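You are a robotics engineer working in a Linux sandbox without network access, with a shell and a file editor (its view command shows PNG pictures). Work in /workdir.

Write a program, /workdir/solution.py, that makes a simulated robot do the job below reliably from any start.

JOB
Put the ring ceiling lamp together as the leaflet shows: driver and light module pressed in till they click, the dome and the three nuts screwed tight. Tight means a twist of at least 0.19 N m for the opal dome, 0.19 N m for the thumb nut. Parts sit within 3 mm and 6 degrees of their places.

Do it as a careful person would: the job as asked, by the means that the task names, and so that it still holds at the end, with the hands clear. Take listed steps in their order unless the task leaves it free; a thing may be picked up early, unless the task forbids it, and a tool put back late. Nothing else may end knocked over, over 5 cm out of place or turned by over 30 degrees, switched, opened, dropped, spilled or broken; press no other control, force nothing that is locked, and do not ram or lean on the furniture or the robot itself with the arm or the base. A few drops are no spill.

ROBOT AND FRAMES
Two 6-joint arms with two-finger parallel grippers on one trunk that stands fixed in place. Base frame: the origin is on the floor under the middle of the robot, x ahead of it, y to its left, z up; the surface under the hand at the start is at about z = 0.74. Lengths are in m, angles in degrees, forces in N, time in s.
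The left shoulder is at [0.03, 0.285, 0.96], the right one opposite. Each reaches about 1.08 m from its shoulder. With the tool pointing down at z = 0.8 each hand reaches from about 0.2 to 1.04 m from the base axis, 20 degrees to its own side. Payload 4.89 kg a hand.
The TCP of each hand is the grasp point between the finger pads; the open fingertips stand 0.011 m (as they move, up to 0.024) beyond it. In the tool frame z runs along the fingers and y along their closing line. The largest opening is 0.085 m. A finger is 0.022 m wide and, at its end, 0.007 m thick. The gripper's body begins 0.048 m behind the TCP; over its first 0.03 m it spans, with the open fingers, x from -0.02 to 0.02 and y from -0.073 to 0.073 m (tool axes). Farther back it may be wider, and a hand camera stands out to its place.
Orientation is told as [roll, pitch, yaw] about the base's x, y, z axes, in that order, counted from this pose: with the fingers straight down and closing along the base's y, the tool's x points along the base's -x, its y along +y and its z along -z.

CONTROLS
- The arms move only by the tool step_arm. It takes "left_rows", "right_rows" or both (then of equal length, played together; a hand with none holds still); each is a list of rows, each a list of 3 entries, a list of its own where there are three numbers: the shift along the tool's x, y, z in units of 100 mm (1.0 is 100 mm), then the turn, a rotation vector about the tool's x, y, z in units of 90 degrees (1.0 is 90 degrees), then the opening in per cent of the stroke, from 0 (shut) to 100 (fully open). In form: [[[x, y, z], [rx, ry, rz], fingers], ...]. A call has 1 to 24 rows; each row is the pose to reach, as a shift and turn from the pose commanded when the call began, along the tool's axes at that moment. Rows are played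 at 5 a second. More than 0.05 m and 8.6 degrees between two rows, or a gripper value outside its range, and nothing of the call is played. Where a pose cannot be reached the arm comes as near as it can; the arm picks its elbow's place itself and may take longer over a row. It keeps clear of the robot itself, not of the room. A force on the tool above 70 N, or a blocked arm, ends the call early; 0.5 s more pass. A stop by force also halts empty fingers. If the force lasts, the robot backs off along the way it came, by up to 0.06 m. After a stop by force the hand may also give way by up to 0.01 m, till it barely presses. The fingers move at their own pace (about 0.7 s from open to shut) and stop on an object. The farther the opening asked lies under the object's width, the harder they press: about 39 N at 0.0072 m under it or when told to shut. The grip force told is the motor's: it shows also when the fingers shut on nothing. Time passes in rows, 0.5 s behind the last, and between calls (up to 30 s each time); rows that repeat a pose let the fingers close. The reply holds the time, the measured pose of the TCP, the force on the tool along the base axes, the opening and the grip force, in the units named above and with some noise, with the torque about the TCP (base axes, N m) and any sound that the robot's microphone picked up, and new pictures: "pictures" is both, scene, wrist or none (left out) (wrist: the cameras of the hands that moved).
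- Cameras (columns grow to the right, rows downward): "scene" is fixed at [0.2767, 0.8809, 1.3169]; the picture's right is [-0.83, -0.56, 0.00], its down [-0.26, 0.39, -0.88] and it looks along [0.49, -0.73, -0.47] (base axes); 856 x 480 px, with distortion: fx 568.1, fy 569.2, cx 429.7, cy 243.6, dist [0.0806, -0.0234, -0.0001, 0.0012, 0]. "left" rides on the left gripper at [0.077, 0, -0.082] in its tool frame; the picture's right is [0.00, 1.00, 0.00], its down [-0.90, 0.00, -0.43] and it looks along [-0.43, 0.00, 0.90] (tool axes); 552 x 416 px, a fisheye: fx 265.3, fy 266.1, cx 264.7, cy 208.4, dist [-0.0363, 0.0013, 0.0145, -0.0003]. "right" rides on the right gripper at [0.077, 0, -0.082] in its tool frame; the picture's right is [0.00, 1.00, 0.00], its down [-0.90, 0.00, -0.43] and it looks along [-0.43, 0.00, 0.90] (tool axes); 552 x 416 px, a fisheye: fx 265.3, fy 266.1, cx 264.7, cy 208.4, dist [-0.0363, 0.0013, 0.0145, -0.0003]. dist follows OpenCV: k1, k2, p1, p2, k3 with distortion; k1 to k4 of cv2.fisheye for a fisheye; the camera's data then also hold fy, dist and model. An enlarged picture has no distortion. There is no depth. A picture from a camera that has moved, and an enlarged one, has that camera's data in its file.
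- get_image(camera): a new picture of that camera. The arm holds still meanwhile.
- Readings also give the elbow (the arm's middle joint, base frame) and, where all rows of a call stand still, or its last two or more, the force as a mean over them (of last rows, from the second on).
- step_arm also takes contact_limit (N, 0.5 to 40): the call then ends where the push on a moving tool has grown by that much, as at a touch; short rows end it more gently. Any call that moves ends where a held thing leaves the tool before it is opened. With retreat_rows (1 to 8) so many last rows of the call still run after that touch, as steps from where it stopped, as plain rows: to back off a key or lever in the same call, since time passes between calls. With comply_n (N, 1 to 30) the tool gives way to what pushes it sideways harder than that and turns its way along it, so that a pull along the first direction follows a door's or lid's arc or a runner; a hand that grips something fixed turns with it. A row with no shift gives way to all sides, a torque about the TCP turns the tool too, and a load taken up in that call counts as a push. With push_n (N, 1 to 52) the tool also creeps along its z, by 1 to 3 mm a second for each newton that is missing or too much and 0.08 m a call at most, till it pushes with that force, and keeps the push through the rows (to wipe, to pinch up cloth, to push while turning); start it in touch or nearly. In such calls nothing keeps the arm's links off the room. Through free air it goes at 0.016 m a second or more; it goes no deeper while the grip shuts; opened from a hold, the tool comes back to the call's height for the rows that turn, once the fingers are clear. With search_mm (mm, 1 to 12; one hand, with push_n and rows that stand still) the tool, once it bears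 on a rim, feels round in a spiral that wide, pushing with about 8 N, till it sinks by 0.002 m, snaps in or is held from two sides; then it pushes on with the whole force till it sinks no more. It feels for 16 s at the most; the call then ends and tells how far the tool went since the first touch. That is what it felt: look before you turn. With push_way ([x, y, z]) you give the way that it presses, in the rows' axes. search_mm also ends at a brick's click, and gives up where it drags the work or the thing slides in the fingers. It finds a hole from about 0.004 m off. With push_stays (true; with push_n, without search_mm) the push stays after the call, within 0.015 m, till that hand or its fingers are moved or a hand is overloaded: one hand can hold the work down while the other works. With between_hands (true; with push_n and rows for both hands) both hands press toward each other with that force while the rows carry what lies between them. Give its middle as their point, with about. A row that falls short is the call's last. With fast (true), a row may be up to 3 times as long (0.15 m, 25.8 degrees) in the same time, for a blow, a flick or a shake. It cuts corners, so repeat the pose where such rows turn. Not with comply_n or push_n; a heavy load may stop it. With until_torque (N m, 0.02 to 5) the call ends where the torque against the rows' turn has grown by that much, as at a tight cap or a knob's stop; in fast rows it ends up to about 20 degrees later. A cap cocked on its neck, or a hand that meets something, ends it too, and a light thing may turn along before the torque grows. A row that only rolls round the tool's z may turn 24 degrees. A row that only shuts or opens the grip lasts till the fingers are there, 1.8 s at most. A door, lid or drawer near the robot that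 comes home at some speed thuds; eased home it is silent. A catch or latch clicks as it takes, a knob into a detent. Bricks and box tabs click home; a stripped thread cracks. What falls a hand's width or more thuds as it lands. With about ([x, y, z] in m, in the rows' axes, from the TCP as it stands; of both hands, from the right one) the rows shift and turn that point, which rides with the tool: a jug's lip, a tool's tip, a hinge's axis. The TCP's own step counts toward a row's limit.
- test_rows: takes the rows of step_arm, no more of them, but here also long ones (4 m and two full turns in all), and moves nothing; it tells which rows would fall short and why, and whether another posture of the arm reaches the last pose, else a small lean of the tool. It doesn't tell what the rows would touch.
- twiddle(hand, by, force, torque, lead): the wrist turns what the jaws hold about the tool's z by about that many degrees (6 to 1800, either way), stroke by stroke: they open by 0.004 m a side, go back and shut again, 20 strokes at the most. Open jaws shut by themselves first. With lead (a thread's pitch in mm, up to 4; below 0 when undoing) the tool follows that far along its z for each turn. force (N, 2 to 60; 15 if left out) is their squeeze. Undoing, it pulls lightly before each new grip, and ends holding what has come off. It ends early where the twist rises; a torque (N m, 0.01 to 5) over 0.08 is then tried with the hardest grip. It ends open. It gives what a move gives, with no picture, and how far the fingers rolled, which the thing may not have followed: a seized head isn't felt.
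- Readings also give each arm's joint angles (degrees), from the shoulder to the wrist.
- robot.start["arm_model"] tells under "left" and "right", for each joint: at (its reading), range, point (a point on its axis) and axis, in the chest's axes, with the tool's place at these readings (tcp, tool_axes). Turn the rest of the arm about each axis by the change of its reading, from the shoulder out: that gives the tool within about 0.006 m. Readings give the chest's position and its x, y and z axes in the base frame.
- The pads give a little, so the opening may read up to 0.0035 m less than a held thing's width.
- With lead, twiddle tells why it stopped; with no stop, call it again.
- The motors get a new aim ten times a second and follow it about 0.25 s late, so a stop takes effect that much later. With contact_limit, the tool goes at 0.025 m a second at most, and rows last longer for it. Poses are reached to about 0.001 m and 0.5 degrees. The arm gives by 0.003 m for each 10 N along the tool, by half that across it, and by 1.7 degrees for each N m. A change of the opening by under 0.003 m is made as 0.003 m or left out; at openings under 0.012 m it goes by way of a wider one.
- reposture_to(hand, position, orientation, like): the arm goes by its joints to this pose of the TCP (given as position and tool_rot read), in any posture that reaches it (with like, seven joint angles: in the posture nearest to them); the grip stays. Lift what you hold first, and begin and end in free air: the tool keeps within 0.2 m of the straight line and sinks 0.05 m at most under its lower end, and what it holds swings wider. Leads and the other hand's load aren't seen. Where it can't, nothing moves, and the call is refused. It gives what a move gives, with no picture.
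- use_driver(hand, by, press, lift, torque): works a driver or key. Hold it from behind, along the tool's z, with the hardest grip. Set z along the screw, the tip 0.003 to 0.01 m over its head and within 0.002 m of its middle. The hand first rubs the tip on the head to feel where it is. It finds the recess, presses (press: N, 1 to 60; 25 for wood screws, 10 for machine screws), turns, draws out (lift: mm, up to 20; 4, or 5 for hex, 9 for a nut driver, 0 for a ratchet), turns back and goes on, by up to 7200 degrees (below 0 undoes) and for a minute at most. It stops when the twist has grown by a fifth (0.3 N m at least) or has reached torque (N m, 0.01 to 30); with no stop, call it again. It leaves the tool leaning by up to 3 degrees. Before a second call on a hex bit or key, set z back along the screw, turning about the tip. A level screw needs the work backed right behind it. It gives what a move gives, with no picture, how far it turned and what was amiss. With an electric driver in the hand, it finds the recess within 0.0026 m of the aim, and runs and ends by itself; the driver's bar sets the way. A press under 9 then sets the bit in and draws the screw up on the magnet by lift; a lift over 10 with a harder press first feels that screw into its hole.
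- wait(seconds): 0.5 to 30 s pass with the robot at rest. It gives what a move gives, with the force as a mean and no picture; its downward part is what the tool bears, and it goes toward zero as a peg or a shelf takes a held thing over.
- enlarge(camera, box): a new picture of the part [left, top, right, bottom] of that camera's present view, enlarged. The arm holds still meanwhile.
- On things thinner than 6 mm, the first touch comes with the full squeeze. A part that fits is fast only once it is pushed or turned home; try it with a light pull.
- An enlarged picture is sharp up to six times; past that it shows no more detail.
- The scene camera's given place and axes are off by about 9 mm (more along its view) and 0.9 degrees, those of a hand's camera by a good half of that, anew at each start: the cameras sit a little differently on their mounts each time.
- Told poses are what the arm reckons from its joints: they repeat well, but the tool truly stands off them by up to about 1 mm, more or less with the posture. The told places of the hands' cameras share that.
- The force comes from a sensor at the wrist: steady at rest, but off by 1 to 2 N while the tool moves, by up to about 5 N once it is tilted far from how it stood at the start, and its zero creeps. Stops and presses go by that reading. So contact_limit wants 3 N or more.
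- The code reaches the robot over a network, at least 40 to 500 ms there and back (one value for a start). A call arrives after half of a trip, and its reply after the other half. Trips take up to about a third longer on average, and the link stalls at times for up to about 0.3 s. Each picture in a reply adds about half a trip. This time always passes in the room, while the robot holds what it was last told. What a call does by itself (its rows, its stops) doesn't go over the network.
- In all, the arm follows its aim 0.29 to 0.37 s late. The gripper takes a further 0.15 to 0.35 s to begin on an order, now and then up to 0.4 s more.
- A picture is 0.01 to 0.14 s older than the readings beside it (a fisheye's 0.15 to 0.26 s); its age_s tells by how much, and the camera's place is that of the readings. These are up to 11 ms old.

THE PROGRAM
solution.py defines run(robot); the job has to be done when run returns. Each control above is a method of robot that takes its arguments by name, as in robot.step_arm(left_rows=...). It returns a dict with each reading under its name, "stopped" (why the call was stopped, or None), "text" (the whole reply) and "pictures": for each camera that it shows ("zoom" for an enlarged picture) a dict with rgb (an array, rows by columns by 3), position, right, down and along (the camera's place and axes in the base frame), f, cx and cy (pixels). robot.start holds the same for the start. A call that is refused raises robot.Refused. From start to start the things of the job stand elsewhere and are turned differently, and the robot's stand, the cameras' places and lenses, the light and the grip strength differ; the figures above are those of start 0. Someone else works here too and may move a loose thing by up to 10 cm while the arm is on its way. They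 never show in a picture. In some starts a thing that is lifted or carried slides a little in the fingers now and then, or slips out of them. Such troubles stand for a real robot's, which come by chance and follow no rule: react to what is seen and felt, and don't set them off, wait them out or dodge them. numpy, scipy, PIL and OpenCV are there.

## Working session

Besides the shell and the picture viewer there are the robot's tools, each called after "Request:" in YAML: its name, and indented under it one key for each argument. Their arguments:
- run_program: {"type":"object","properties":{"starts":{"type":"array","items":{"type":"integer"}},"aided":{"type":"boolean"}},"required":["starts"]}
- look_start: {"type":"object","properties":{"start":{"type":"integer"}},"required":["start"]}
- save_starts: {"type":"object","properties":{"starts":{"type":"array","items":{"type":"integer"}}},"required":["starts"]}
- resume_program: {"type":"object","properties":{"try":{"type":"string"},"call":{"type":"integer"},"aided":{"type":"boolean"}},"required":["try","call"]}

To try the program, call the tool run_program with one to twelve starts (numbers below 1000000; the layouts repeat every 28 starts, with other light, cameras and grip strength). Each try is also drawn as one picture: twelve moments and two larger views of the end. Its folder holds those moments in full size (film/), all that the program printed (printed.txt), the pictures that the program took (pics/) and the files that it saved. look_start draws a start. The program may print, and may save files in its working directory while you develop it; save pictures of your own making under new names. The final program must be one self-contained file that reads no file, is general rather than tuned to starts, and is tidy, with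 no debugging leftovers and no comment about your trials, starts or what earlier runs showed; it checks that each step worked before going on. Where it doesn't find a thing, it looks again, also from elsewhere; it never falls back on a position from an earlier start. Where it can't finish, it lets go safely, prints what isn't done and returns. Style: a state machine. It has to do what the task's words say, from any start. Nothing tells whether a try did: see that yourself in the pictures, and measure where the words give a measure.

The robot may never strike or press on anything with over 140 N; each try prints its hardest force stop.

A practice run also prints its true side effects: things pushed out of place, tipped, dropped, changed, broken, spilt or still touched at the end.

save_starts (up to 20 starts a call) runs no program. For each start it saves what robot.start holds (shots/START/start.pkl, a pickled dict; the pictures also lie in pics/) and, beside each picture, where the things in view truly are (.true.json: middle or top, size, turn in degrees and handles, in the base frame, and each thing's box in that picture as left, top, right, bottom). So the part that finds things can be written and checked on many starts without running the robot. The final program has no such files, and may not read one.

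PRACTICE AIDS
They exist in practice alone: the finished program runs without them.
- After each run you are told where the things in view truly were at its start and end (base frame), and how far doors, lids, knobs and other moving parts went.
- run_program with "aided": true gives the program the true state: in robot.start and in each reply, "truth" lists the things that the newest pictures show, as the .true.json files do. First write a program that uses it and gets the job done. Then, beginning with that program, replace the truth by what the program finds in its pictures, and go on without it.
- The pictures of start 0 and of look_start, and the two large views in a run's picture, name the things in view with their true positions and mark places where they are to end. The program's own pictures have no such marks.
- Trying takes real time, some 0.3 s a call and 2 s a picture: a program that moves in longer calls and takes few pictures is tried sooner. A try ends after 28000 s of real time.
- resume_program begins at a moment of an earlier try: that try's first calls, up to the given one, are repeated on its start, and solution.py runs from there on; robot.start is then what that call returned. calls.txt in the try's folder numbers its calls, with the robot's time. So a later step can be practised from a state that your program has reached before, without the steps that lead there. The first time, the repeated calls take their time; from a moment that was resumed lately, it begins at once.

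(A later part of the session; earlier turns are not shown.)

```bash
cd /workdir; cat src/c_view.py src/d_find.py
```

```text
# ---------------------------------------------------------------------------------------------
# Pictures, and laying a shape over them
# ---------------------------------------------------------------------------------------------

def fingertip(opening):
    """How far the fingertips stand beyond the TCP."""
    return float(np.sqrt(0.0575 ** 2 - (opening / 2 - 0.0054) ** 2) - 0.0332)


def gripper_boxes(opening):
    """The gripper as boxes (lowest corner, highest corner) in the tool frame, fingers first."""
    tip, pad = fingertip(opening), opening / 2
    half = [((-0.011, pad, tip - 0.008), (0.011, pad + 0.008, tip)),
            ((-0.011, pad, tip - 0.038), (0.011, pad + 0.015, tip - 0.007)),
            ((-0.020, pad + 0.002, tip - 0.046), (0.020, pad + 0.017, tip - 0.036)),
            ((-0.020, 0.6 * pad, tip - 0.064), (0.020, pad + 0.034, tip - 0.044)),
            ((-0.020, 0.3 * pad, tip - 0.082), (0.020, 0.6 * pad + 0.051, tip - 0.064)),
            ((-0.020, 0.0, -0.105), (0.020, 0.074, tip - 0.082))]
    boxes = half + [((a[0], -b[1], a[2]), (b[0], -a[1], b[2])) for a, b in half]
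    return np.array(boxes + [((-0.020, -0.030, -0.105), (0.020, 0.030, -0.048)),
                             ((-0.057, -0.040, -0.160), (0.040, 0.040, -0.082)),
                             ((0.040, -0.016, -0.127), (0.104, 0.016, -0.081))])


def behind_boxes(points, eye, boxes):
    rays = (eye - points + 1e-12)[:, None]
    a, b = (boxes[:, 0] - points[:, None]) / rays, (boxes[:, 1] - points[:, None]) / rays
    return (np.maximum(np.minimum(a, b).max(2), 0) < np.minimum(np.maximum(a, b).min(2), 1)).any(1)


def behind_tubes(points, eye, tubes, grow):
    """Which points upright tubes (centre, inner and outer radius, foot, top) hide from the eye."""
    rays = eye - points + 1e-12
    hidden = np.zeros(len(points), bool)
    for centre, inner, outer, low, high in tubes:
        ends = (np.array([[low - grow], [high + grow]]) - points[:, 2]) / rays[:, 2]
        enter, leave = np.maximum(ends.min(0), 0), np.minimum(ends.max(0), 1)
        a = (points - centre + rays * enter[:, None])[:, :2]
        run = (rays * (leave - enter)[:, None])[:, :2]
        t = np.clip(-np.sum(a * run, 1) / (np.sum(run * run, 1) + 1e-18), 0, 1)
        nearest = np.linalg.norm(a + run * t[:, None], axis=1)
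        farthest = np.maximum(np.linalg.norm(a, axis=1), np.linalg.norm(a + run, axis=1))
        hidden |= (leave > enter) & (nearest < outer + grow) & (farthest > inner - grow)
    return hidden


def suits(grey, brass, hue, channel, sign):
    """How strongly these steps of brightness, yellowness and hue speak for an edge of the given kind."""
    plain = np.where(channel == BRASS, brass, grey)
    return np.where(channel == ANY, np.hypot(grey, 2.5 * hue), np.where(sign == 0, np.abs(plain), plain * sign))


class View:
    """A picture of a hand's camera, with the tool's pose and opening at that moment."""

    def __init__(self, picture, tool_position, opening, mount):
        axes = np.c_[picture["right"], picture["down"], picture["along"]]
        self.tool = Pose(tool_position, Rotation.from_matrix(axes @ CAMERA_AXES.T).as_matrix())
        self.camera = self.tool @ mount
        self.opening = opening
        self.focal = np.array([picture["f"], picture.get("fy", picture["f"])])
        self.centre = np.array([picture["cx"], picture["cy"]])
        self.fisheye = np.array(picture["dist"]) if picture.get("model") == "fisheye" else None
        self.rgb = np.asarray(picture["rgb"], np.float32)
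        self.size = np.array(self.rgb.shape[1::-1])
        grey = self.rgb.mean(2)
        logs = np.log(cv2.GaussianBlur(self.rgb, (0, 0), 0.7) + 25)
        self.channels = [np.log(grey + 25), (self.rgb[..., :2].mean(2) - self.rgb[..., 2]) / 100,
                         logs[..., :2].mean(2) - logs[..., 2]]
        self.cache = {}

    def project(self, points):
        local = self.camera.into(points)
        if self.fisheye is None:
            return local[..., :2] / np.maximum(local[..., 2:], 1e-3) * self.focal + self.centre
        off = np.linalg.norm(local[..., :2], axis=-1, keepdims=True) + 1e-12
        angle = np.arctan2(off, local[..., 2:])
        bent = angle * np.polyval(np.r_[self.fisheye[::-1], 1], angle ** 2)
        return local[..., :2] * bent / off * self.focal + self.centre

    def on_level(self, pixels, z):
        """Where the rays of these pixels meet the level z."""
        flat = (np.asarray(pixels, float) - self.centre) / self.focal
        if self.fisheye is not None:
            angle = bent = np.linalg.norm(flat, axis=-1, keepdims=True) + 1e-12
            for _ in range(8):
                angle = bent / np.polyval(np.r_[self.fisheye[::-1], 1], angle ** 2)
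            flat = flat * np.tan(np.minimum(angle, 1.5)) / bent
        rays = np.concatenate([flat, np.ones_like(flat[..., :1])], -1) @ self.camera.R.T
        return self.camera.p + rays * (z - self.camera.p[2]) / np.minimum(rays[..., 2:], -1e-6)

    def shows(self, points, others=()):
        """Which points lie in the picture, hidden neither by the gripper nor by other things."""
        pixels = self.project(points)
        seen = np.all((pixels > 4) & (pixels < self.size - 5), 1)
        seen &= unit(self.camera.into(points))[:, 2] > np.cos(np.radians(57))
        boxes = gripper_boxes(self.opening)[:-1] + np.array([[-0.001], [0.001]])
        seen &= ~behind_boxes(self.tool.into(points), self.tool.into(self.camera.p), boxes)
        for shape, pose in others:
            seen &= ~behind_tubes(pose.into(points), pose.into(self.camera.p), shape.tubes, 0.0008)
        return seen

    def edges(self, shape, pose, others=()):
        """The shape's visible edge points, their normals across the line of sight, and their kinds."""
        eye = pose.into(self.camera.p)
        rows = shape.edges(eye)
        rows = rows[~behind_tubes(rows[:, :3], eye, shape.blinds, -0.0004)]
        rows = rows[self.shows(pose.out(rows[:, :3]), others)]
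        normals = unit(np.cross(rows[:, 3:6], rows[:, :3] - eye))
        normals *= np.sign(np.sum(normals * rows[:, 6:9], 1))[:, None]
        return pose.out(rows[:, :3]), normals @ pose.R.T, rows[:, 9:]

    def slopes(self, pixels, kinds, blur):
        """How well each place along the rows of pixels (half a pixel apart) suits its kind of edge."""
        x, y = pixels[..., 0].astype(np.float32), pixels[..., 1].astype(np.float32)
        grey, brass, hue = (ndimage.gaussian_filter1d(
            cv2.remap(channel, x, y, cv2.INTER_LINEAR, borderMode=cv2.BORDER_REPLICATE),
            2 * blur, axis=1, order=1) * 5 * blur for channel in self.channels)
        return suits(grey, brass, hue, kinds[:, :1], kinds[:, 1:2])

    def gradients(self, blur):
        blur = round(2 * blur + 0.4) / 2
        if blur not in self.cache:
            smooth = [cv2.GaussianBlur(channel, (0, 0), blur) for channel in self.channels]
            self.cache[blur] = [np.dstack(np.gradient(channel)[::-1]) * np.float32(2.5 * blur) for channel in smooth]
        return self.cache[blur]

    def match(self, shape, pose, others, window):
        """Seeks the picture's edge within `window` of each of the shape's edge points.

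        Gives the points, their normals, how far along these the edges lie, the size of a pixel
        there, and whether an edge was found.
        """
        points, normals, kinds = self.edges(shape, pose, others)
        if not len(points):
            return points, normals, np.zeros(0), np.zeros(0), np.zeros(0, bool)
        pixel = 1e-4 / np.linalg.norm(self.project(points + 1e-4 * normals) - self.project(points), axis=1)
        span = np.maximum(window, 2 * pixel)
        reach = int(np.max(2 * span / pixel)) + 7
        offsets = np.arange(-reach, reach + 1) * pixel[:, None] / 2
        slope = self.slopes(self.project(points[:, None] + offsets[..., None] * normals[:, None]), kinds, 0.9)
        peaks = (slope >= np.roll(slope, 1, 1)) & (slope > np.roll(slope, -1, 1)) & (np.abs(offsets) < span[:, None])
        merit = np.where(peaks, np.maximum(slope, 0) * (1 - 0.7 * (offsets / span[:, None]) ** 2), 0)
        rows, best = np.arange(len(points)), np.clip(merit.argmax(1), 1, 2 * reach - 1)
        before, top, after = (slope[rows, best + k] for k in (-1, 0, 1))
        shift = offsets[rows, best] + pixel * (before - after) / np.minimum(4 * (before - 2 * top + after), -1e-9)
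        return points, normals, shift, pixel, merit[rows, best] > 0.035


def robust_weights(shift, pixel, found, window):
    noise = np.hypot(0.35 * pixel, 0.00008)
    return found / noise ** 2 / (1 + (shift / np.maximum(2 * noise, window / 2.5)) ** 2) ** 2


class Fit:
    """A shape's pose as the pictures show it, and the share of its edges that lie where they should."""

    def __init__(self, shape, pose, share, count, spread):
        self.shape, self.pose, self.share, self.count, self.spread = shape, pose, share, count, spread


NARROW = (0.003, 0.002, 0.0015, 0.001, 0.0007)     # how far from the shape an edge is sought, round by round
WIDE = (0.005, 0.004) + NARROW


def fit(views, shape, pose, play, others=(), frame=None, windows=NARROW):
    """Moves the shape until its edges lie on those of the pictures.

    `play` tells how far it may be from `pose`: three shifts and three turns along the axes of `frame`.
    """
    frame = np.eye(3) if frame is None else frame
    stiffness = 1 / np.r_[play[:3], np.radians(play[3:])] ** 2
    moved = np.zeros(6)
    for window in windows:
        matches = [view.match(shape, pose, others, window) for view in views]
        points, normals, shift, pixel, found = (np.concatenate(column) for column in zip(*matches))
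        levers = np.c_[normals @ frame, np.cross(points - pose.p, normals) @ frame]
        step = np.zeros(6)
        for _ in range(4):
            weights = robust_weights(shift - levers @ step, pixel, found, window) / 8
            normal = levers.T @ (levers * weights[:, None]) + np.diag(stiffness)
            step = np.linalg.solve(normal, levers.T @ (weights * shift) - stiffness * moved)
        moved += step
        pose = Pose(pose.p + frame @ step[:3], turn(np.degrees(frame @ step[3:])) @ pose.R)
    good = found & (np.abs(shift - levers @ step) < np.maximum(0.9 * pixel, 0.0004))
    return Fit(shape, pose, good.sum() / max(len(good), 12), len(good), np.sqrt(np.diag(np.linalg.inv(normal))))


def agreement(view, shape, pose, shifts, others=(), keyed=False, blur=0.0012):
    """For each shift of the shape, how well the picture's edges follow its own, from 0 to 1."""
    points, normals, kinds = view.edges(shape, pose, others)
    if keyed:
        points, normals, kinds = (column[kinds[:, 2] > 0] for column in (points, normals, kinds))
    if len(points) < 6:
        return np.zeros(len(shifts))
    pixels = view.project(points + shifts[:, None]).astype(np.float32)
    across = view.project(points + 1e-4 * normals) - view.project(points)
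    gradients = view.gradients(np.clip(blur * 1e4 * np.median(np.linalg.norm(across, axis=1)), 0.8, 6))
    grey, brass, hue = (np.sum(cv2.remap(gradient, pixels, None, cv2.INTER_LINEAR) * unit(across), -1)
                        for gradient in gradients)
    return np.clip(suits(grey, brass, hue, kinds[:, 0], kinds[:, 1]) / 0.3, -0.3, 1).mean(1)


def sweep(view, shape, poses, shifts, others=(), blur=0.0012):
    """Of all the poses, each shifted in all these ways, the one that suits the picture best."""
    scores = np.array([agreement(view, shape, pose, shifts, others, blur=blur) for pose in poses])
    pose, shift = np.unravel_index(scores.argmax(), scores.shape)
    return poses[pose].shifted(shifts[shift])


def best_turn(view, shape, pose, others=()):
    """The shape turned about its axis so that its keyed edges suit the picture best."""
    def best_of(poses, blur):
        return max(poses, key=lambda turned: agreement(view, shape, turned, np.zeros((1, 3)), others, True, blur)[0])

    pose = best_of([pose.turned(angle * UP) for angle in np.arange(0.0, shape.period, 2.0)], 0.0015)
    return best_of([pose.turned(angle * UP) for angle in np.arange(-2.0, 2.1, 0.5)], 0.001)


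def spot(view, shape, pose, reach, others=(), turned=True, rise=0.0003):
    """The fit of a shape that stands within `reach` of the pose, maybe `turned` in any way about its axis."""
    def turns():
        return [pose.turned(angle * UP) for angle in np.arange(0.0, max(shape.period * (turned > shape.wheel), 1), 7.5)]

    if reach > 0.02:
        pose, reach = sweep(view, shape, turns(), lattice(reach, 0.003), others, 0.003), 0.006
    pose = sweep(view, shape, turns(), lattice(reach, 0.0012), others)
    if turned and shape.wheel:
        pose = best_turn(view, shape, pose, others)
    return fit([view], shape, pose, [0.003, 0.003, rise, 300 * rise, 300 * rise, 3.0], others)


def misprinted(view, found):
    """Whether the fit has the driver's label on a blank face, or its blank underside on print."""
    pose = found.pose @ found.shape.frame
    side = unit(pose.into(view.camera.p))[2]
    if found.shape.part is not DRIVER or abs(side) < 0.3:
        return False
    face = lattice(1.0, 0.05) * [0.026, 0.011, 0.0] + DRIVER.height * (side > 0) * UP
    grey = ndimage.map_coordinates(view.channels[0], view.project(pose.out(face)).T[::-1], order=1, mode="nearest")
    return (grey.std() > 0.07) != (side > 0)


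def identify(view, shapes, place, reach, others):
    """The best fit at a place among these parts, be they upright or tipped over."""
    fits = [spot(view, shape, Pose(place), reach, others) for shape in shapes]
    fits += [spot(view, shape, Pose(place), reach, others) for shape in TIPPED if shape.part in shapes]
    return max(fits, key=lambda found: found.share + 0.06 * (found.shape in shapes) - 0.3 * misprinted(view, found))


def spot_held(view, shape, held):
    """The fit of a gripped part, which may have slid between the pads or tipped about their line."""
    tool = view.tool
    play, windows = [0.002, 0.001, 0.002, 1.0, 1.5, 1.5], NARROW
    if shape.wheel:
        play, windows = [0.002, 0.002, 0.006, 3.0, 3.0, 1.5], WIDE
    pads = tool.out([0.0, 0.0, fingertip(view.opening) - PAD])
    poses = [(tool @ held).turned(angle * tool.R[:, 1], pads) for angle in np.arange(-21.0, 22.0, 3.0 / (1 + shape.wheel))]
    slid = sweep(view, shape, poses, lattice(0.0144, 0.0012, tool.R.T[::2]))
    kept, slid = (fit([view], shape, pose, play, frame=tool.R, windows=windows) for pose in (tool @ held, slid))
    return slid if slid.share > kept.share + 0.05 else kept


def first_sight(view, shape, pose, mount):
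    """Tries places of the camera along its view; gives the one from which the thing fits best, and that fit."""
    tries = []
    for depth in np.arange(-0.03, 0.031, 0.006):
        view.camera = view.tool @ mount @ Pose(depth * UP)
        tries.append((mount @ Pose(depth * UP), spot(view, shape, pose, 0.04, rise=0.001)))
    return max(tries, key=lambda tried: tried[1].share)


def calibrate(views, shape, pose, mount):
    """Finds where the camera sits on the hand, from views of one thing taken with the hand turned differently.

    Gives the camera's pose in the tool frame and the thing's fit.
    """
    stiffness = 1 / np.r_[[0.008] * 3, np.radians([0.8] * 3), 0.02, 0.02, 0.0001, np.radians([0.1, 0.1, 5.0])] ** 2
    poses = []
    for view in views:
        view.camera = view.tool @ mount
        seen = spot(view, shape, pose, 0.04, turned=False).pose
        poses.append(fit([view], shape, seen, [0.006, 0.006, 0.012, 1, 1, 3], windows=WIDE).pose)
    moved = np.zeros(12)
    for window in (0.001, 0.002, 0.001, 0.0007):
        rows = []
        for view, seen in zip(views, poses):
            points, normals, shift, pixel, found = view.match(shape, seen, (), min(window, 0.001))
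            own = seen.into(points)
            rows.append((own, view.camera.into(points + normals * shift[:, None]), normals @ view.camera.R, pixel,
                         robust_weights(shift, pixel, found, 0.001)))
        for _ in range(4):
            normal, pull = np.diag(stiffness), -stiffness * moved
            for view, (own, edge, normals, pixel, weights) in zip(views, rows):
                camera = view.tool @ mount
                points, outward = pose.out(own), normals @ camera.R.T
                shift = np.sum((edge - camera.into(points)) * normals, 1)
                levers = np.c_[-normals, -np.cross(edge, normals), outward, np.cross(points - pose.p, outward)]
                normal = normal + levers.T @ (levers * weights[:, None]) / 8
                pull = pull + levers.T @ (weights * shift) / 8
            step = np.linalg.solve(normal, pull)
            moved += step
            mount = mount @ Pose(step[:3], turn(np.degrees(step[3:6])))
            pose = Pose(pose.p + step[6:9], turn(np.degrees(step[9:])) @ pose.R)
        poses = [pose] * len(views)
        for view in views:
            view.camera = view.tool @ mount
    return mount, fit(views, shape, pose, [0.001] * 3 + [0.01, 0.01, 1], windows=(0.001, 0.0007))


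# ---------------------------------------------------------------------------------------------
# Finding things on the table
# ---------------------------------------------------------------------------------------------

CELL = 0.0025
GRID = np.dstack(np.meshgrid(np.arange(0.2, 1.3, CELL), np.arange(-0.8, 0.9, CELL), [0.0], indexing="ij"))


def cells_of(points):
    """The grid's (column, row) of these points, as OpenCV draws them."""
    return ((np.asarray(points)[..., :2] - GRID[0, 0, :2]) / CELL)[..., ::-1]


def hull_mask(points):
    hull = cv2.convexHull(np.round(16 * cells_of(points)).astype(np.int32))
    return cv2.fillConvexPoly(np.zeros(GRID.shape[:2], np.uint8), hull, 1, shift=4) > 0


def ring_mean(mask, inner, outer):
    """For each cell, the mask's mean over a ring around it."""
    line_up = np.arange(-int(outer / CELL), int(outer / CELL) + 1) * CELL
    radius = np.hypot(line_up[:, None], line_up)
    kernel = ((radius >= inner) & (radius <= outer)).astype(np.float32)
    return cv2.filter2D(mask.astype(np.float32), -1, kernel / kernel.sum(), borderType=cv2.BORDER_CONSTANT)


class Thing:
    """A part on the table. Its shape and turn are a guess until a close look has made them `sure`."""

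    def __init__(self, shape, pose, quality, sure=False):
        self.shape, self.pose, self.quality, self.sure = shape, pose, quality, sure
        self.failed_looks = 0

    def __iter__(self):
        return iter((self.shape, self.pose))

    def may_be(self, shape):
        if self.sure or self.shape.wheel or shape.wheel:
            return self.shape.part is shape
        return self.shape.colour == shape.colour

    def is_at(self, other):
        """Whether this sighting and the other are of the same thing."""
        if self.shape.wheel or other.shape.wheel:
            return self.shape is other.shape
        return self.shape.colour == other.shape.colour and apart(self.pose.p, other.pose.p) < 0.015 + self.shape.radius


class Chart:
    """A picture as a map of the table: which cells are in sight, and which dark, brass, white or bare."""

    def __init__(self, view, table):
        self.view, self.table, self.level = view, table, table + 0.012
        coarse = np.dstack(np.meshgrid(np.arange(1.5, view.size[0], 4), np.arange(1.5, view.size[1], 4)))
        clear = view.shows(view.on_level(coarse, self.level).reshape(-1, 3)).reshape(coarse.shape[:2])
        clear = cv2.resize(ndimage.binary_erosion(clear).astype(np.float32), tuple(view.size.tolist()))
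        logs = np.log(cv2.GaussianBlur(view.rgb, (0, 0), 0.9) + 8)
        grey, hue = logs.mean(2), logs[..., :2].mean(2) - logs[..., 2]
        grey -= np.percentile(grey[clear > 0.5], 70)
        hue -= np.percentile(hue[(clear > 0.5) & (np.abs(grey) < 0.25)], 62)
        pixels = view.project(GRID + self.level * UP).astype(np.float32)
        clear, grey, hue = (cv2.remap(image, pixels, None, cv2.INTER_LINEAR) for image in (clear, grey, hue))
        self.seen = clear > 0.5
        self.brass = self.seen & (hue > 0.3)
        self.dark = self.seen & (grey < -0.62) & ~self.brass
        plain = self.seen & ~self.dark & ~self.brass & (hue > -0.032)
        grey -= ring_mean(grey * plain, 0.0, 0.06) / np.maximum(ring_mean(plain, 0.0, 0.06), 0.05)
        self.bare = plain & (grey < 0.17)
        self.white = self.seen & ~(self.dark | self.brass | self.bare)
        self.open = ndimage.binary_opening(self.bare, iterations=3)
        wide = ndimage.binary_erosion(self.bare, iterations=6)
        self.top = hull_mask(GRID[wide]) if wide.any() else wide

    def cast(self, points, z=None):
        """The points as the camera sees them against the level z, which is the chart's own if left out."""
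        eye = self.view.camera.p
        return eye + (points - eye) * ((z or self.level) - eye[2]) / (points[..., 2:] - eye[2])

    def shadow(self, shape, pose, count=None):
        """The cells that the thing's tubes cover."""
        mask = np.zeros(GRID.shape[:2], bool)
        for centre, inner, outer, low, high in shape.tubes[:count]:
            ends = [self.cast(pose.out(centre + lathe([(inner, z)], 24))) for z in (low, high)]
            hole = hull_mask(ends[0]) & hull_mask(ends[1]) if inner > 0.03 else False
            body = hull_mask(self.cast(pose.out(centre + lathe([(outer, low), (outer, high)], 24))))
            mask |= body & np.logical_not(hole)
        return mask

    def lacks(self, thing):
        """Whether the table is plainly bare where the thing should be."""
        radius = thing.shape.radius - 0.006 if thing.shape.wheel else 0.004
        cells = cells_of(self.cast(thing.pose.out(lathe([(radius, thing.shape.face)], 24))))
        filled = ndimage.binary_dilation(~self.bare, iterations=3 if thing.sure else 7)
        return np.mean(ndimage.map_coordinates(~filled, cells.T[::-1], order=0)) > 0.4

    def wheel(self, shape, free):
        """The canopy, the plate or a ring, if the free cells show it."""
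        eye = self.view.camera.p
        radius = shape.radius * (eye[2] - self.level) / (eye[2] - self.table - shape.face)

        def share(mask, inner, outer):
            return ring_mean(mask & free, inner, outer) / np.maximum(ring_mean(self.seen & free, inner, outer), 0.6)

        rim = share(~self.bare & self.seen, radius - 0.009, radius - 0.003)
        around = share(self.bare, radius + 0.016, radius + 0.024)
        if shape is PLATE:
            inside = np.minimum(share(self.dark, 0.045, 0.075), 3 * share(self.brass, 0.0, 0.035))
        elif shape is CANOPY:
            inside = share(~self.bare & self.seen, 0.0, 0.075) - 8 * share(self.brass, 0.0, 0.05)
        else:
            inside = share(self.bare, radius - 0.05, radius - 0.03) + 0.25
        dark = share(self.dark, radius - 0.012, radius)
        score = np.minimum(np.minimum(rim, inside), np.minimum(around + 0.3, dark + 0.45)) + 0.3 * (rim + around + dark)
        if np.max(score * self.top) < 1.35:
            return []
        best = np.unravel_index(np.argmax(score * self.top), score.shape)
        place = self.cast(GRID[best] + self.level * UP, self.table + shape.face) - shape.face * UP
        return [Thing(shape, Pose(place), score[best] - np.linalg.norm(place - eye))]

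    def blobs(self, shapes, free):
        """The small things among the free cells, each with the shape whose outline suits it best."""
        sheet = ring_mean(ring_mean(self.open, 0.0, 0.042) < 0.02, 0.0, 0.046) > 1e-4
        free = free & self.top
        spotted = self.brass & (ring_mean(self.white, 0.0, 0.02) > 0.3)
        white = ndimage.binary_fill_holes(ndimage.binary_closing((self.white | spotted) & free, iterations=2))
        white = ndimage.binary_opening(white, iterations=3) & free
        joined = ndimage.binary_dilation(white & sheet, iterations=2)
        white &= ~sheet
        things = []
        for colour, mask in ((GREY, white), (BRASS, self.brass & free & ~white)):
            labels, count = ndimage.label(mask)
            for label in range(1, count + 1):
                blob = labels == label
                if not (0.0006, 0.00015)[colour] < blob.sum() * CELL ** 2 < 0.008:
                    continue
                border = ndimage.binary_dilation(blob, iterations=5) & ~ndimage.binary_dilation(blob, iterations=2)
                if self.bare[border].mean() > 0.5 and self.open[border].mean() > 0.25:
                    guesses = [self.outline(shape, angle, blob) for shape in shapes if shape.colour == colour
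                               for angle in (range(0, 180, 15) if shape is DRIVER else [0])]
                    for thing in sorted(guesses, key=lambda guess: guess.quality)[-1:]:
                        thing.quality -= 0.5 * joined[blob].any()
                        things.append(thing)
        return things

    def outline(self, shape, angle, blob):
        """The shape put where the blob is; its quality tells how well the two cover each other."""
        middle = GRID[blob].mean(0)
        pose = Pose(middle + self.table * UP, spin(angle))
        for _ in range(2):
            mask = hull_mask(self.cast(pose.out(shape.cloud)))
            pose = pose.shifted(middle - GRID[mask].mean(0)) if mask.any() else pose
        mask = hull_mask(self.cast(pose.out(shape.cloud)))
        spotted = shape.colour == GREY and self.brass[blob].any()
        cover = np.sum(mask & blob) / np.sum(mask | blob) - 2.5 * np.sum(blob & ~mask) / np.sum(blob)
        cover -= 0.3 * (spotted != (shape is MODULE))
        return Thing(shape, pose, cover - np.linalg.norm(pose.p - self.view.camera.p))

    def things(self, shapes, known=()):
        """The things of these shapes that the chart shows, besides the known ones."""
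        free = np.ones(GRID.shape[:2], bool)
        for shape, pose in known:
            free &= ~ndimage.binary_dilation(self.shadow(shape, pose), iterations=2)
        wheels = [thing for shape in shapes if shape.wheel for thing in self.wheel(shape, free)]
        for shape, pose in wheels:
            free &= ~ndimage.binary_dilation(self.shadow(shape, pose, 1), iterations=3)
        return wheels + self.blobs([shape for shape in shapes if not shape.wheel], free)
```

```bash
cd /workdir; cat src/e_hand.py src/f_bench.py
```

```text
# ---------------------------------------------------------------------------------------------
# A hand
# ---------------------------------------------------------------------------------------------

STROKE = 0.085      # the fingers' largest opening
ROLL = 162.0        # how far the wrist may roll either way


def tool_pose(p, yaw, lean=(0.0, 0.0, 0.0)):
    """The tool's pose with the fingers down, turned by `yaw` and then leant by a rotation vector."""
    return Pose(p, turn(lean) @ spin(yaw) @ DOWN)


def gripper_points(opening):
    """Points on the gripper's skin in the tool frame, and how much room to spare each one needs."""
    points, spare = [], []
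    for index, (low, high) in enumerate(gripper_boxes(opening)):
        box = np.array(list(itertools.product(*(np.linspace(a, b, int((b - a) / 0.012) + 2)
                                                for a, b in zip(low, high)))))
        skin = box[np.any((box == low) | (box == high), 1)]
        points.append(skin)
        spare.append(np.full(len(skin), 0.006 * (index >= 12)))
    return np.vstack(points), np.concatenate(spare)


class Stopped(Exception):
    """A move through free air ended early."""


class Hand:
    """One arm with its gripper and camera."""

    def __init__(self, robot, name):
        self.robot, self.name = robot, name
        self.side = 1 if name == "left" else -1
        self.shoulder = np.add(robot.start["chest position"], robot.start["arm_model"][name]["point"][0])
        self.mount = Pose(CAMERA_AT, CAMERA_AXES)
        self.calibrated = False
        self.parked = False
        self.reply = robot.start
        self.aim = self.pose
        self.asked = STROKE
        self.resting = True

    def reading(self, what):
        return np.array(self.reply[self.name + "_" + what])

    @property
    def pose(self):
        angles = Rotation.from_euler("xyz", self.reading("tool_rot"), degrees=True)
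        return Pose(self.reading("position"), angles.as_matrix() @ DOWN)

    @property
    def opening(self):
        return float(self.reading("opening"))

    def posture(self, pose):
        """The arm's bearing at this pose of the tool, and its joints from the hand to the forearm's end."""
        last = pose.p - 0.242 * pose.R[:, 2] - self.shoulder
        out = bearing(last) + self.side * np.degrees(np.arcsin(0.127 / max(np.hypot(*last[:2]), 0.13)))
        middle = last - 0.1 * unit(np.cross(pose.R[:, 2], heading(out + 90)))
        return out, np.array([last, middle, (middle @ heading(out)) * heading(out) + middle[2] * UP])

    def stretch(self, pose):
        """The distance from the shoulder to the forearm's end."""
        return float(np.linalg.norm(self.posture(pose)[1][2]))

    def roll(self, pose):
        """How far the wrist is rolled from its middle at this pose."""
        last, middle, _ = self.posture(pose)[1]
        return bearing((middle - last) @ pose.R)

    def yaw(self, pose):
        """The tool's yaw at this pose, counted on past a half turn where the wrist's roll takes it there."""
        about = self.posture(pose)[0] + self.roll(pose)
        return about + wrap(Pose(R=pose.R @ DOWN).yaw - about)

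    def reaches(self, pose, stretch=0.806):
        return 0.3 < self.stretch(pose) < stretch and abs(self.roll(pose)) < ROLL

    def effort(self, pose):
        """A measure of how far the wrist has to roll for this pose and how far the arm has to stretch."""
        return abs(self.roll(pose) - self.roll(self.pose)) / 180 + 3 * self.stretch(pose)

    def body(self, pose, skin):
        """Points of the gripper and the wrist at this pose, and the room that each one needs."""
        joints = self.posture(pose)[1]
        joints = np.vstack([joints, np.outer([0.9, 0.8, 0.7], joints[2])]) + self.shoulder
        return np.vstack([pose.out(skin[0]), joints]), np.r_[skin[1], np.full(len(joints), 0.065)]

    def facing(self, point, lean, aside=0.0):
        """The tool at this point with its camera on the robot's side, or turned `aside`, and leaning outward."""
        out = bearing(point - self.shoulder)
        return tool_pose(point, out + aside, -lean * heading(out + 90))

    def viewpoint(self, point, height, aside=0.0, least_lean=0, ahead=0.015):
        """A pose within reach from which the camera looks down on the point, the TCP this high above it."""
        for lean in range(least_lean, 61, 5):
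            pose = self.facing(point, lean, aside)
            pose = pose.shifted(-pose.R @ [ahead, 0.0, height / np.cos(np.radians(lean))])
            pose = pose.at_height(point[2] + height)
            if self.reaches(pose, 0.8):
                break
        return pose

    def path(self, start, end, step, turn_step=8.0):
        """Poses from one to the other, with the wrist rolled the way round that its joint allows."""
        leans = [lean_of(-pose.R[:, 2]) for pose in (start, end)]
        yaws = [self.yaw(pose) for pose in (start, end)]
        angle = np.hypot(yaws[1] - yaws[0], np.linalg.norm(leans[1] - leans[0]))
        count = int(np.ceil(max(np.linalg.norm(end.p - start.p) / step, angle / turn_step, 1)))
        return [tool_pose(*(a + (b - a) * t for a, b in ((start.p, end.p), yaws, leans)))
                for t in np.arange(1, count + 1) / count]

    def play(self, poses, **options):
        """Moves through the poses; tells whether all of them were played."""
        self.resting = self.parked = False
        for first in range(0, len(poses), 20):
            chunk = poses[first:first + 20]
            rows = [[(10 * self.aim.into(pose.p)).tolist(), (turn_of(self.aim.R.T @ pose.R) / 90).tolist(),
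                     100 * self.asked / STROKE] for pose in chunk]
            self.reply = self.robot.step_arm(**{self.name + "_rows": rows}, **options)
            self.aim = chunk[-1].at_height(self.pose.p[2]) if "push_n" in options else chunk[-1]
            if self.reply["stopped"]:
                self.aim = self.pose
                return False
        return True

    def go(self, *targets, step=0.04, **options):
        """Moves along straight lines, easing in and out."""
        poses, start = [], self.aim
        for target in targets:
            poses += self.path(start, target, step)
            start = target
        if np.linalg.norm(poses[0].p - self.aim.p) > 0.012:
            poses = self.path(self.aim, poses[0], step / 2, 90.0) + poses[1:]
            before = poses[-2] if len(poses) > 1 else self.aim
            poses = poses[:-1] + self.path(before, poses[-1], step / 3, 90.0)
        done = self.play(poses, **options)
        if done and self.strays(0.0012, 0.7) and np.linalg.norm(self.reading("force")) < 8:
            self.rest()
            if self.strays(0.0012, 0.7):
                self.aim = self.pose
        return done

    def move(self, *targets, step=0.04):
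        if not self.go(*targets, step=step):
            raise Stopped

    def strays(self, distance, angle, target=None):
        target = target or self.aim
        return (np.linalg.norm(self.pose.p - target.p) > distance
                or np.linalg.norm(turn_of(target.R @ self.pose.R.T)) > angle)

    def corrected(self, target):
        """The aim that takes the tool from where it truly stands to the target."""
        return Pose(self.aim.p + target.p - self.pose.p, target.R @ self.pose.R.T @ self.aim.R)

    def settle(self, target):
        """Brings the tool as near to the target as the joints' friction lets it come."""
        for _ in range(3):
            if apart(self.pose.p, target.p) < 0.0003 and not self.strays(0.001, 0.4, target):
                break
            self.play(self.path(self.aim, self.corrected(target), 0.01))

    def fingers(self, opening):
        self.asked = float(np.clip(opening, 0.0, STROKE))
        self.play([self.aim] * 2)

    def holds(self, width):
        return self.asked == 0 and -0.0045 < self.opening - width < 0.004

    def rest(self):
        self.reply = self.robot.wait(seconds=0.5)
        self.resting = True

    def view(self, points=None):
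        """A picture from the hand's camera: the whole of it, or enlarged around the points."""
        if not self.resting:
            self.rest()
        if points is None:
            picture = self.robot.get_image(camera=self.name)["pictures"][self.name]
        else:
            whole = View(self.robot.start["pictures"][self.name], MIDDLE, STROKE, self.mount)
            whole.camera = self.pose @ self.mount
            pixels = whole.project(points)
            low, high = np.clip([pixels.min(0), pixels.max(0)], 0, whole.size - 1)
            half = min(max(np.max(high - low) / 2, 45), 170)
            middle = np.clip((low + high) / 2, half, whole.size - 1 - half)
            box = np.round(np.r_[middle - half, middle + half]).astype(int).tolist()
            picture = self.robot.enlarge(camera=self.name, box=box)["pictures"]["zoom"]
        return View(picture, self.pose.p, self.opening, self.mount)



# ---------------------------------------------------------------------------------------------
# What is known of the table, and where a hand has room on it
# ---------------------------------------------------------------------------------------------

TRAVEL = 0.17       # the TCP's height above the table on its way, with what it holds clear of the studs
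FAR_STUD = 0.885    # how far from the left shoulder a stud may stand


class Grasp:
    """How a hand takes a thing. From a `final` grasp the thing can go straight into the lamp."""

    def __init__(self, hand, pose, width, final):
        self.hand, self.pose, self.width, self.final = hand, pose, width, final
        self.opening = min(width + 0.018, STROKE)


class Bench:
    """The table's height, the cells known to be its top, the lamp and the loose things."""

    def __init__(self, shoulder, lamp=None):
        self.shoulder, self.lamp = shoulder, lamp
        self.table = 0.74
        self.top = np.zeros(GRID.shape[:2], bool)
        self.beyond = np.zeros(GRID.shape[:2])
        self.things = []
        self.covered = None         # where a thing lies that the lamp keeps the hands from

    def standing(self, pose):
        """The pose set upright on the table."""
        return Pose(pose.p, spin(pose.yaw)).at_height(self.table)

    def others(self, thing=None, sure=False):
        return [other for other in self.things + [self.lamp]
                if other not in (None, thing) and (other.sure or not sure)]

    def note(self, view, shapes):
        """Takes in a whole picture: which things are gone and which are new."""
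        chart = Chart(view, self.table)
        self.things = [thing for thing in self.things if not chart.lacks(thing)]
        for new in chart.things(shapes, self.others(sure=True)):
            same = [thing for thing in self.things if new.is_at(thing)]
            if all(not thing.sure and thing.quality < new.quality for thing in same):
                new.failed_looks = max([thing.failed_looks for thing in same], default=0)
                self.things = [thing for thing in self.things if thing not in same] + [new]
        self.top |= chart.open
        top = self.top.copy()
        for thing in self.others():
            if thing.quality > -0.2:
                top |= hull_mask(thing.pose.out(thing.shape.bounds(0.004)))
        top = ndimage.binary_fill_holes(ndimage.binary_closing(top, iterations=6))
        self.beyond = CELL * (ndimage.distance_transform_edt(~top) - ndimage.distance_transform_edt(top))

    def off_top(self, points):
        """How far the points lie outside the table's free top; less than nothing inside it."""
        return ndimage.map_coordinates(self.beyond, cells_of(points).T[::-1], order=0, mode="nearest")

    def likely(self, quality=-0.3):
        """The things that are worth a close look."""
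        return [thing for thing in self.things if thing.failed_looks < 2 and thing.quality > quality
                and self.off_top(thing.pose.p[None])[0] < 0.02]

    def candidates(self, shape, quality=-0.3):
        """The things that may be of this shape, the likeliest first."""
        return sorted((thing for thing in self.likely(quality) if thing.may_be(shape)),
                      key=lambda thing: thing.failed_looks - thing.sure - thing.quality - 0.4 * (thing.shape is shape))

    def gaps(self, points, without, within=0.09):
        """How far each point is from the nearest thing; all that is not the table's top counts as a steep bank."""
        gaps = 0.5 * (points[:, 2] - self.table) - 0.87 * self.off_top(points)
        for thing in self.others(without):
            local = thing.pose.into(points)
            near = np.hypot(local[:, 0], local[:, 1]) < thing.shape.radius + within
            near &= local[:, 2] < thing.shape.height + 0.09
            for centre, inner, outer, _, high in thing.shape.tubes if near.any() else ():
                off = np.hypot(local[near, 0] - centre[0], local[near, 1] - centre[1])
                gap = np.maximum(np.maximum(off - outer, inner - off), local[near, 2] - high)
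                gaps[near] = np.minimum(gaps[near], gap - 0.004 * (not thing.sure))
        return gaps

    def clearance(self, hand, pose, skin, without):
        """The least room that the hand has at this pose; less than none where it is out of reach."""
        if not (hand.reaches(pose) and hand.reaches(pose.at_height(self.table + TRAVEL))):
            return -np.inf
        points, spare = hand.body(pose, skin)
        if np.min(points[:, 2] - spare) < self.table + 0.001:
            return -np.inf
        return float(np.min(self.gaps(points, without) - spare))

    def grasp(self, hand, thing, pose, final, lean=0, least=0.003):
        """The roomiest grasp of the thing at this pose with the tool leaning so far, if there is one."""
        shape, skins, best, least_cost = thing.shape, {}, None, np.inf
        for place, yaw, tilt, width in shape.grips(final, lean):
            tool = tool_pose(pose.out(place), pose.yaw + yaw, tilt * heading(pose.yaw + yaw + 90))
            grasp = Grasp(hand, tool.shifted(-tool.R[:, 2] * (fingertip(width) - PAD)), width, final)
            if width not in skins:
                skins[width] = gripper_points(grasp.opening)
            room = self.clearance(hand, grasp.pose, skins[width], thing)
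            cost = abs(hand.roll(grasp.pose)) / 180 - min(room, 0.016) / 0.008 + 3 * hand.stretch(grasp.pose)
            if room > least and cost < least_cost:
                best, least_cost = grasp, cost
        return best

    def plan(self, hands, thing, final):
        """A final grasp if one is asked for and can be had, else the most upright one of either hand."""
        tries = [(hands[0], True, 0)] * final + [(hand, False, lean) for lean in range(0, 51, 5) for hand in hands]
        for least, (hand, last, lean) in itertools.product((0.004, 0.001), tries):
            grasp = self.grasp(hand, thing, thing.pose, last, lean, least)
            if grasp:
                return grasp
        return None

    def lamp_shift(self):
        """The least shift of the lamp that has all its studs within reach and lays a covered thing open."""
        lamp, shifts = self.lamp, lattice(0.12, 0.005)
        spare = 0.005 * np.any(np.abs(shifts) > 0.001, 1)
        studs = lamp.pose.out(STUDS) + shifts[:, None] - self.shoulder
        faults = np.maximum(np.hypot(studs[..., 0], studs[..., 1]).max(1) + spare - FAR_STUD, 0)
        if self.covered is not None:
            room = np.linalg.norm(lamp.pose.p + shifts - self.covered, axis=1) - lamp.shape.radius
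            faults += np.maximum(0.06 + 4 * spare - room, 0)
            faults += np.maximum(self.off_top(lamp.pose.p + shifts) + lamp.shape.radius, 0) * (spare > 0)
        return np.round(shifts[np.argmin(20 * faults + np.linalg.norm(shifts, axis=1))], 4)

    def in_the_way(self, shape):
        """The things in the lamp's path, and those that no hand could take from under this next part."""
        middle, shift, found = self.lamp.pose.p, self.lamp_shift(), []
        for thing in self.likely():
            off = min(apart(thing.pose.p, middle + shift * t) for t in (0.0, 0.5, 1.0))
            blocks = off < min(apart(thing.pose.p, middle), self.lamp.shape.radius + thing.shape.radius + 0.015)
            shaded = isinstance(shape, Ring) and not thing.shape.wheel and off < shape.radius + 0.04
            if (blocks or shaded) and (self.covered is None or apart(thing.pose.p, self.covered) > 0.02):
                found.append(thing)
        return found

    def lying_on(self, plate):
        return [thing for thing in self.likely() if thing is not plate and apart(thing.pose.p, plate.pose.p)
                < plate.shape.radius + thing.shape.radius + 0.01 * (not thing.sure)]

    def free_place(self, thing, hand, left, held):
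        """The tool's pose that stands the held thing on a free place, where the left hand can take it well."""
        shape, now = thing.shape, hand.pose @ held
        places = GRID[::8, ::8].reshape(-1, 3) + self.table * UP
        reach = 0.91 if isinstance(shape, Ring) else 0.85 if shape is shape.part else 0.7
        places = places[np.linalg.norm((places - self.shoulder)[:, :2], axis=1) < reach]
        room = self.gaps(places + 0.003 * UP, thing, 0.2) - shape.radius
        for middle in (self.lamp.pose.p, self.lamp.pose.p + self.lamp_shift()):
            room = np.minimum(room, np.linalg.norm(places - middle, axis=1) - shape.radius - 0.15)
        places, room = places[room > 0.02], room[room > 0.02]
        costs = np.linalg.norm((places - now.p)[:, :2], axis=1) + 5 * np.maximum(0.05 - room, 0)
        skin = gripper_points(min(hand.opening + 0.016, STROKE))
        for place in places[np.argsort(costs)]:
            poses = [Pose(place, spin(now.yaw + angle)) for angle in range(0, 360, 30)]
            for pose in sorted(poses, key=lambda pose: hand.effort(pose @ held.inverse()))[:4]:
                tool = pose @ held.inverse()
                if self.clearance(hand, tool, skin, thing) > 0.006 and self.grasp(left, thing, pose, True, least=0.008):
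                    return tool
        return None
```

```bash
cd /workdir; sed -n 1,290p src/g_job.py
```

```text
# ---------------------------------------------------------------------------------------------
# The state machine
# ---------------------------------------------------------------------------------------------

class State(enum.Enum):
    """Each state is named after the method of Job that does its work and returns the next state."""
    SURVEY = enum.auto()        # look over the table
    CALIBRATE = enum.auto()     # find where the cameras sit on the hands
    CHOOSE = enum.auto()        # decide which thing to handle next
    DRAW_LAMP = enum.auto()     # slide the lamp to within reach
    LOOK = enum.auto()          # make sure of a thing from close by
    PICK = enum.auto()          # grip it and lift it
    SET_DOWN = enum.auto()      # stand it on a free place
    ALIGN = enum.auto()         # bring it over its seat
    LOWER = enum.auto()         # lower it until it rests
    PRESS = enum.auto()         # press it till it clicks
    TURN = enum.auto()          # screw it in by one stroke
    REGRIP = enum.auto()        # let go, roll the wrist back and grip again
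    TIGHTEN = enum.auto()       # screw it to its torque
    RELEASE = enum.auto()       # let go and draw the hand out
    INSPECT = enum.auto()       # find the lamp and see that the part sits
    RECOVER = enum.auto()       # get clear after a move was stopped
    FINISH = enum.auto()        # let go of anything held and take the hands away
    END = enum.auto()


PATIENCE = collections.defaultdict(lambda: 30, {State.SURVEY: 6, State.CALIBRATE: 6, State.DRAW_LAMP: 6,
                                                State.LOWER: 8, State.PRESS: 4, State.RECOVER: 8})

# Where the TCP goes to look over the table, and how far it leans outward there.
OUTLOOKS = [("left", (0.55, 0.42, 1.08), 0), ("left", (0.82, 0.36, 1.03), 10), ("left", (0.8, 0.03, 1.03), 12),
            ("left", (0.6, -0.12, 1.05), 8)]
MORE_OUTLOOKS = [("left", (0.5, 0.1, 1.05), 0), ("left", (0.75, 0.65, 1.0), 10), ("left", (0.85, 0.2, 0.98), 20),
                 ("right", (0.85, -0.15, 0.98), 20), ("right", (0.6, -0.35, 1.05), 0)]


class Job:
    """Builds the lamp. A state that is entered too often for one step ends the job."""

    def __init__(self, robot):
        self.robot = robot
        self.left, self.right = Hand(robot, "left"), Hand(robot, "right")
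        self.hand = self.left               # the hand at work
        self.bench = Bench(self.left.shoulder)
        self.done = 0                       # how many steps are done
        self.thing = None                   # the thing being handled
        self.aside = False                  # whether it is only to be moved out of the way
        self.grasp = None                   # how it is gripped
        self.held = None                    # its pose in the tool frame, while it is gripped
        self.target = None                  # the tool's pose with the part in its seat
        self.begin_step()

    def begin_step(self):
        self.visits = collections.Counter()
        self.surveys = 0                    # how often the table was searched for this step's part
        self.brought = False                # whether the part was carried over the lamp
        self.misses = 0                     # how often it would not go in from this grip
        self.placed = False                 # whether it was left in the lamp
        self.fixed = False                  # whether it has clicked or is tight
        self.turned = 0.0                   # how far it is screwed in
        self.snug = False                   # whether its thread has begun to resist

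    def run(self, state=State.SURVEY):
        while state is not State.END:
            self.visits[state] += 1
            if self.visits[state] > PATIENCE[state]:
                state = State.FINISH
            state = self.enter(state)
        if self.done < len(STEPS):
            print("Not done:", ", ".join(step.shape.name for step in STEPS[self.done:]))

    def enter(self, state):
        try:
            return getattr(self, state.name.lower())()
        except (Stopped, self.robot.Refused):
            return State.END if state is State.FINISH else State.RECOVER

    @property
    def step(self):
        return STEPS[self.done]

    @property
    def missing(self):
        """The shapes that are still on the table."""
        shapes = [CANOPY] * (self.bench.lamp is None) + [step.shape for step in STEPS[self.done:]]
        return list(dict.fromkeys(shapes))

    @property
    def ceiling(self):
        return self.bench.table + TRAVEL

    # Moves and looks that several states share ------------------------------------------------

    def travel(self, hand, target):
        """Goes up, across and down."""
        way = [hand.aim.at_height(self.ceiling)] * bool(hand.aim.p[2] < self.ceiling - 0.005)
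        way += [target.at_height(self.ceiling)] * bool(target.p[2] < self.ceiling - 0.005)
        hand.move(*way, target)

    def park(self, hand):
        if not hand.parked:
            self.travel(hand, tool_pose([0.42, 0.6 * hand.side, 1.08], 0.0))
            hand.parked = True

    def use(self, hand):
        """Takes the other hand out of the way."""
        self.park(self.right if hand is self.left else self.left)
        self.hand = hand
        return hand

    def look_from(self, hand, pose, points=None):
        if hand.aim.p[2] < self.ceiling - 0.005:
            hand.move(hand.aim.at_height(self.ceiling))
        if self.held is None:
            hand.asked = STROKE
        self.travel(hand, pose)
        return hand.view(points)

    def measure_hold(self):
        """Sees how the thing sits in the fingers."""
        hand, shape = self.hand, self.thing.shape
        if not hand.holds(self.grasp.width):
            raise Stopped
        view = hand.view(None if shape.wheel else (hand.pose @ self.held).out(shape.bounds(0.008)))
        found = spot_held(view, shape, self.held)
        if found.share > 0.5:
            self.held = view.tool.inverse() @ found.pose

    def let_go(self, slack):
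        hand = self.hand
        hand.fingers(max(hand.opening, self.grasp.width) + slack)
        self.held = None

    def find_lamp(self, view, reach, steps):
        """The lamp's pose from the parts on it, made exact by its studs' bare ends; None if it isn't there."""
        lamp, others = Lamp(STEPS[:steps]), [(self.thing.shape, view.tool @ self.held)] if self.held else []
        rough = spot(view, lamp, self.bench.lamp.pose, reach, others, turned=reach > 0.02, rise=0.0001)
        if lamp.studs.studs:
            exact = fit([view], lamp.studs, rough.pose, [0.001, 0.001, 0.0001, 0.02, 0.02, 0.7], others,
                        windows=(0.0015, 0.001, 0.0007))
            if rough.share > 0.4 and exact.share > 0.6:
                return self.bench.standing(exact.pose)
        return self.bench.standing(rough.pose) if rough.share > 0.55 else None

    def sits(self, view):
        """Whether the picture shows this step's part in its seat, or resting just above it."""
        step, lamp = self.step, self.bench.lamp
        seat = lamp.pose @ step.seat
        found = spot(view, step.shape, seat, 0.0, [lamp], turned=step.shape is NUT, rise=0.004)
        off, sight = found.pose.p - seat.p, seat.p - view.camera.p
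        return (found.share > 0.55 and apart(off, sight * off[2] / sight[2]) < 0.0025 and found.pose.tilt < 5.0
                and -0.005 < off[2] < step.rest - step.seat.p[2] + 0.005)

    def seating(self, near=None):
        """The tool's pose that has the held part in its seat: the handiest one, or the one next to `near`."""
        hand, step, lamp = self.left, self.step, self.bench.lamp.pose
        seat, poses = lamp @ step.seat, []
        for yaw in step.yaws:
            axes = tool_pose(MIDDLE, lamp.yaw + yaw).R
            tilt = lean_of(axes @ self.held.R[:, 2])
            axes = turn(-tilt * (np.linalg.norm(tilt) > 2.0)) @ axes
            poses.append(Pose(seat.p - axes @ self.held.p, axes))
        if not step.yaws:
            poses = [seat.turned(angle * UP) @ self.held.inverse() for angle in np.arange(0.0, 360.0, step.shape.period)]
        if near:
            return min(poses, key=lambda pose: np.linalg.norm(pose.R - near.R))
        wanted = 150.0 if step.thread else 0.0
        return min(poses, key=lambda pose: abs(hand.roll(pose) - wanted) / 300 + hand.stretch(pose) * 3
                   + 9 * (not hand.reaches(pose.at_height(self.ceiling))))

    def twist(self, angle, pace, **options):
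        """Turns the gripped part clockwise about its own axis; tells whether a stop ended the turn."""
        hand = self.left
        start, part = hand.roll(hand.pose), hand.aim @ self.held
        count = int(np.ceil(abs(angle) / pace))
        poses = [hand.aim.turned(-angle * k / count * part.R[:, 2], part.p) for k in range(1, count + 1)]
        free = hand.play(poses, **options)
        self.turned += start - hand.roll(hand.pose)
        return not free

    # The states -------------------------------------------------------------------------------

    def survey(self):
        self.surveys += 1
        for thing in self.bench.things:
            thing.sure, thing.failed_looks = False, 0
        for name, point, lean in OUTLOOKS + MORE_OUTLOOKS * (self.surveys > 1):
            hand = self.use(getattr(self, name))
            pose = hand.facing(np.array(point), lean, 40.0 * wrap(self.surveys - 1, 3))
            self.bench.note(self.look_from(hand, pose), self.missing)
        return State.CHOOSE if self.left.calibrated and self.right.calibrated else State.CALIBRATE

    def calibrate(self):
        hand, shape = (self.right, LARGE_RING) if self.left.calibrated else (self.left, CANOPY)
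        thing = next(iter(self.bench.candidates(shape)), None)
        if thing is None:
            return State.SURVEY
        self.use(hand)
        height, views = (0.19 if shape is CANOPY else 0.21), []
        for aside, lean in ((0.0, 15), (90.0, 0), (-100.0, 0)):
            pose = hand.viewpoint(thing.pose.p, height, aside, lean, -0.03)
            views.append(self.look_from(hand, pose, thing.pose.out(shape.bounds(0.02)) if shape is CANOPY else None))
            if len(views) == 1:
                mount, found = first_sight(views[0], shape, thing.pose, hand.mount)
                if found.share < 0.4:
                    return State.SURVEY
                thing.pose = self.bench.standing(found.pose)
        mount, found = calibrate(views, shape, thing.pose, mount)
        if found.share < 0.55:
            return State.SURVEY
        hand.mount, hand.calibrated = mount, True
        thing.pose, thing.sure = self.bench.standing(found.pose), True
        if shape is not CANOPY:
            return State.CHOOSE
        self.bench = Bench(hand.shoulder, Thing(Lamp([]), thing.pose, 1.0, True))
        self.surveys = 0
        return State.SURVEY

    def choose(self):
        bench = self.bench
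        if self.done == len(STEPS):
            return State.FINISH
        bench.things = [thing for thing in bench.things if any(map(thing.may_be, self.missing))]
        blocking = bench.in_the_way(self.step.shape)
        if not blocking and bench.lamp_shift().any():
            return State.DRAW_LAMP
        candidates = bench.candidates(self.step.shape, -0.3 - 0.3 * self.surveys)
        if not blocking and candidates and self.step.shape is PLATE:
            blocking = bench.lying_on(candidates[0])
        if not blocking + candidates:
            return State.SURVEY
        self.thing, self.aside, bench.covered = (blocking + candidates)[0], bool(blocking), None
        return State.LOOK

    def draw_lamp(self):
        hand, lamp, shift = self.use(self.left), self.bench.lamp, self.bench.lamp_shift()
        stud = max(lamp.pose.out(lamp.shape.studs.studs), key=lambda point: point @ shift)
        grip = hand.facing(stud + (STUD_TOP - 0.008 + fingertip(2 * STUD_RADIUS)) * UP, 0, 90.0)
        hand.asked = 0.04
        self.travel(hand, grip.at_height(self.ceiling))
        if hand.go(grip, step=0.005, contact_limit=5):
            hand.fingers(0.0)
            if hand.opening > STUD_RADIUS:
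                hand.go(hand.aim.shifted(shift), step=0.005)
        hand.fingers(0.04)
        return State.INSPECT

    def look(self):
        bench, thing = self.bench, self.thing
        left, right = (apart(thing.pose.p, hand.shoulder) for hand in (self.left, self.right))
        hand = self.use(self.left if left < max(0.97, right + 0.2) else self.right)
        height, aside = (0.22 if thing.shape.wheel else TRAVEL), 70.0 * thing.failed_looks
        view = self.look_from(hand, hand.viewpoint(thing.pose.p, height, aside))
        bench.note(view, self.missing)
        thing = min((other for other in bench.things if other.is_at(thing)), default=None,
                    key=lambda other: apart(other.pose.p, thing.pose.p))
        if thing is None:
            return State.CHOOSE
        shapes, others = [thing.shape], bench.others(thing, sure=True)
        if not thing.shape.wheel:
            view = hand.view(thing.pose.out((DRIVER if thing.shape.colour == GREY else NUT).bounds(0.025)))
            shapes = [shape for shape in self.missing if not shape.wheel and shape.colour == thing.shape.colour]
        found = identify(view, shapes, bench.standing(thing.pose).p, 0.016 + 0.016 * thing.failed_looks, others)
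        if thing.sure and thing.shape in ON_SIDE:
            known = spot(view, thing.shape, thing.pose, 0.008, others, turned=False)
            found = known if known.share > found.share - 0.08 else found
        if found.share < 0.55:
            thing.sure = False
            thing.failed_looks += 1
            return State.CHOOSE
        thing.shape, thing.pose, thing.sure, thing.quality = found.shape, found.pose, True, max(thing.quality, 0.0)
        self.thing = thing
        wanted = thing.shape.part is self.step.shape and not (thing.shape is PLATE and bench.lying_on(thing))
        return State.PICK if wanted or self.aside else State.CHOOSE

    def pick(self):
        bench, thing = self.bench, self.thing
        grasp = self.grasp = bench.plan((self.left, self.right), thing, not self.aside or thing.shape in TIPPED)
        if grasp is None:
            return self.make_room()
        hand = self.use(grasp.hand)
        hand.asked = max(grasp.opening, 0.06)
        self.travel(hand, grasp.pose.at_height(self.ceiling))
        if Pose(R=grasp.pose.R @ DOWN).tilt > 20.0:
            hand.move(grasp.pose.shifted(0.07 * UP))
        points = thing.pose.out(thing.shape.bounds(0.012))
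        view = hand.view(None if thing.shape.wheel else points)
        found = spot(view, thing.shape, thing.pose, 0.005, bench.others(thing, sure=True), turned=False)
```

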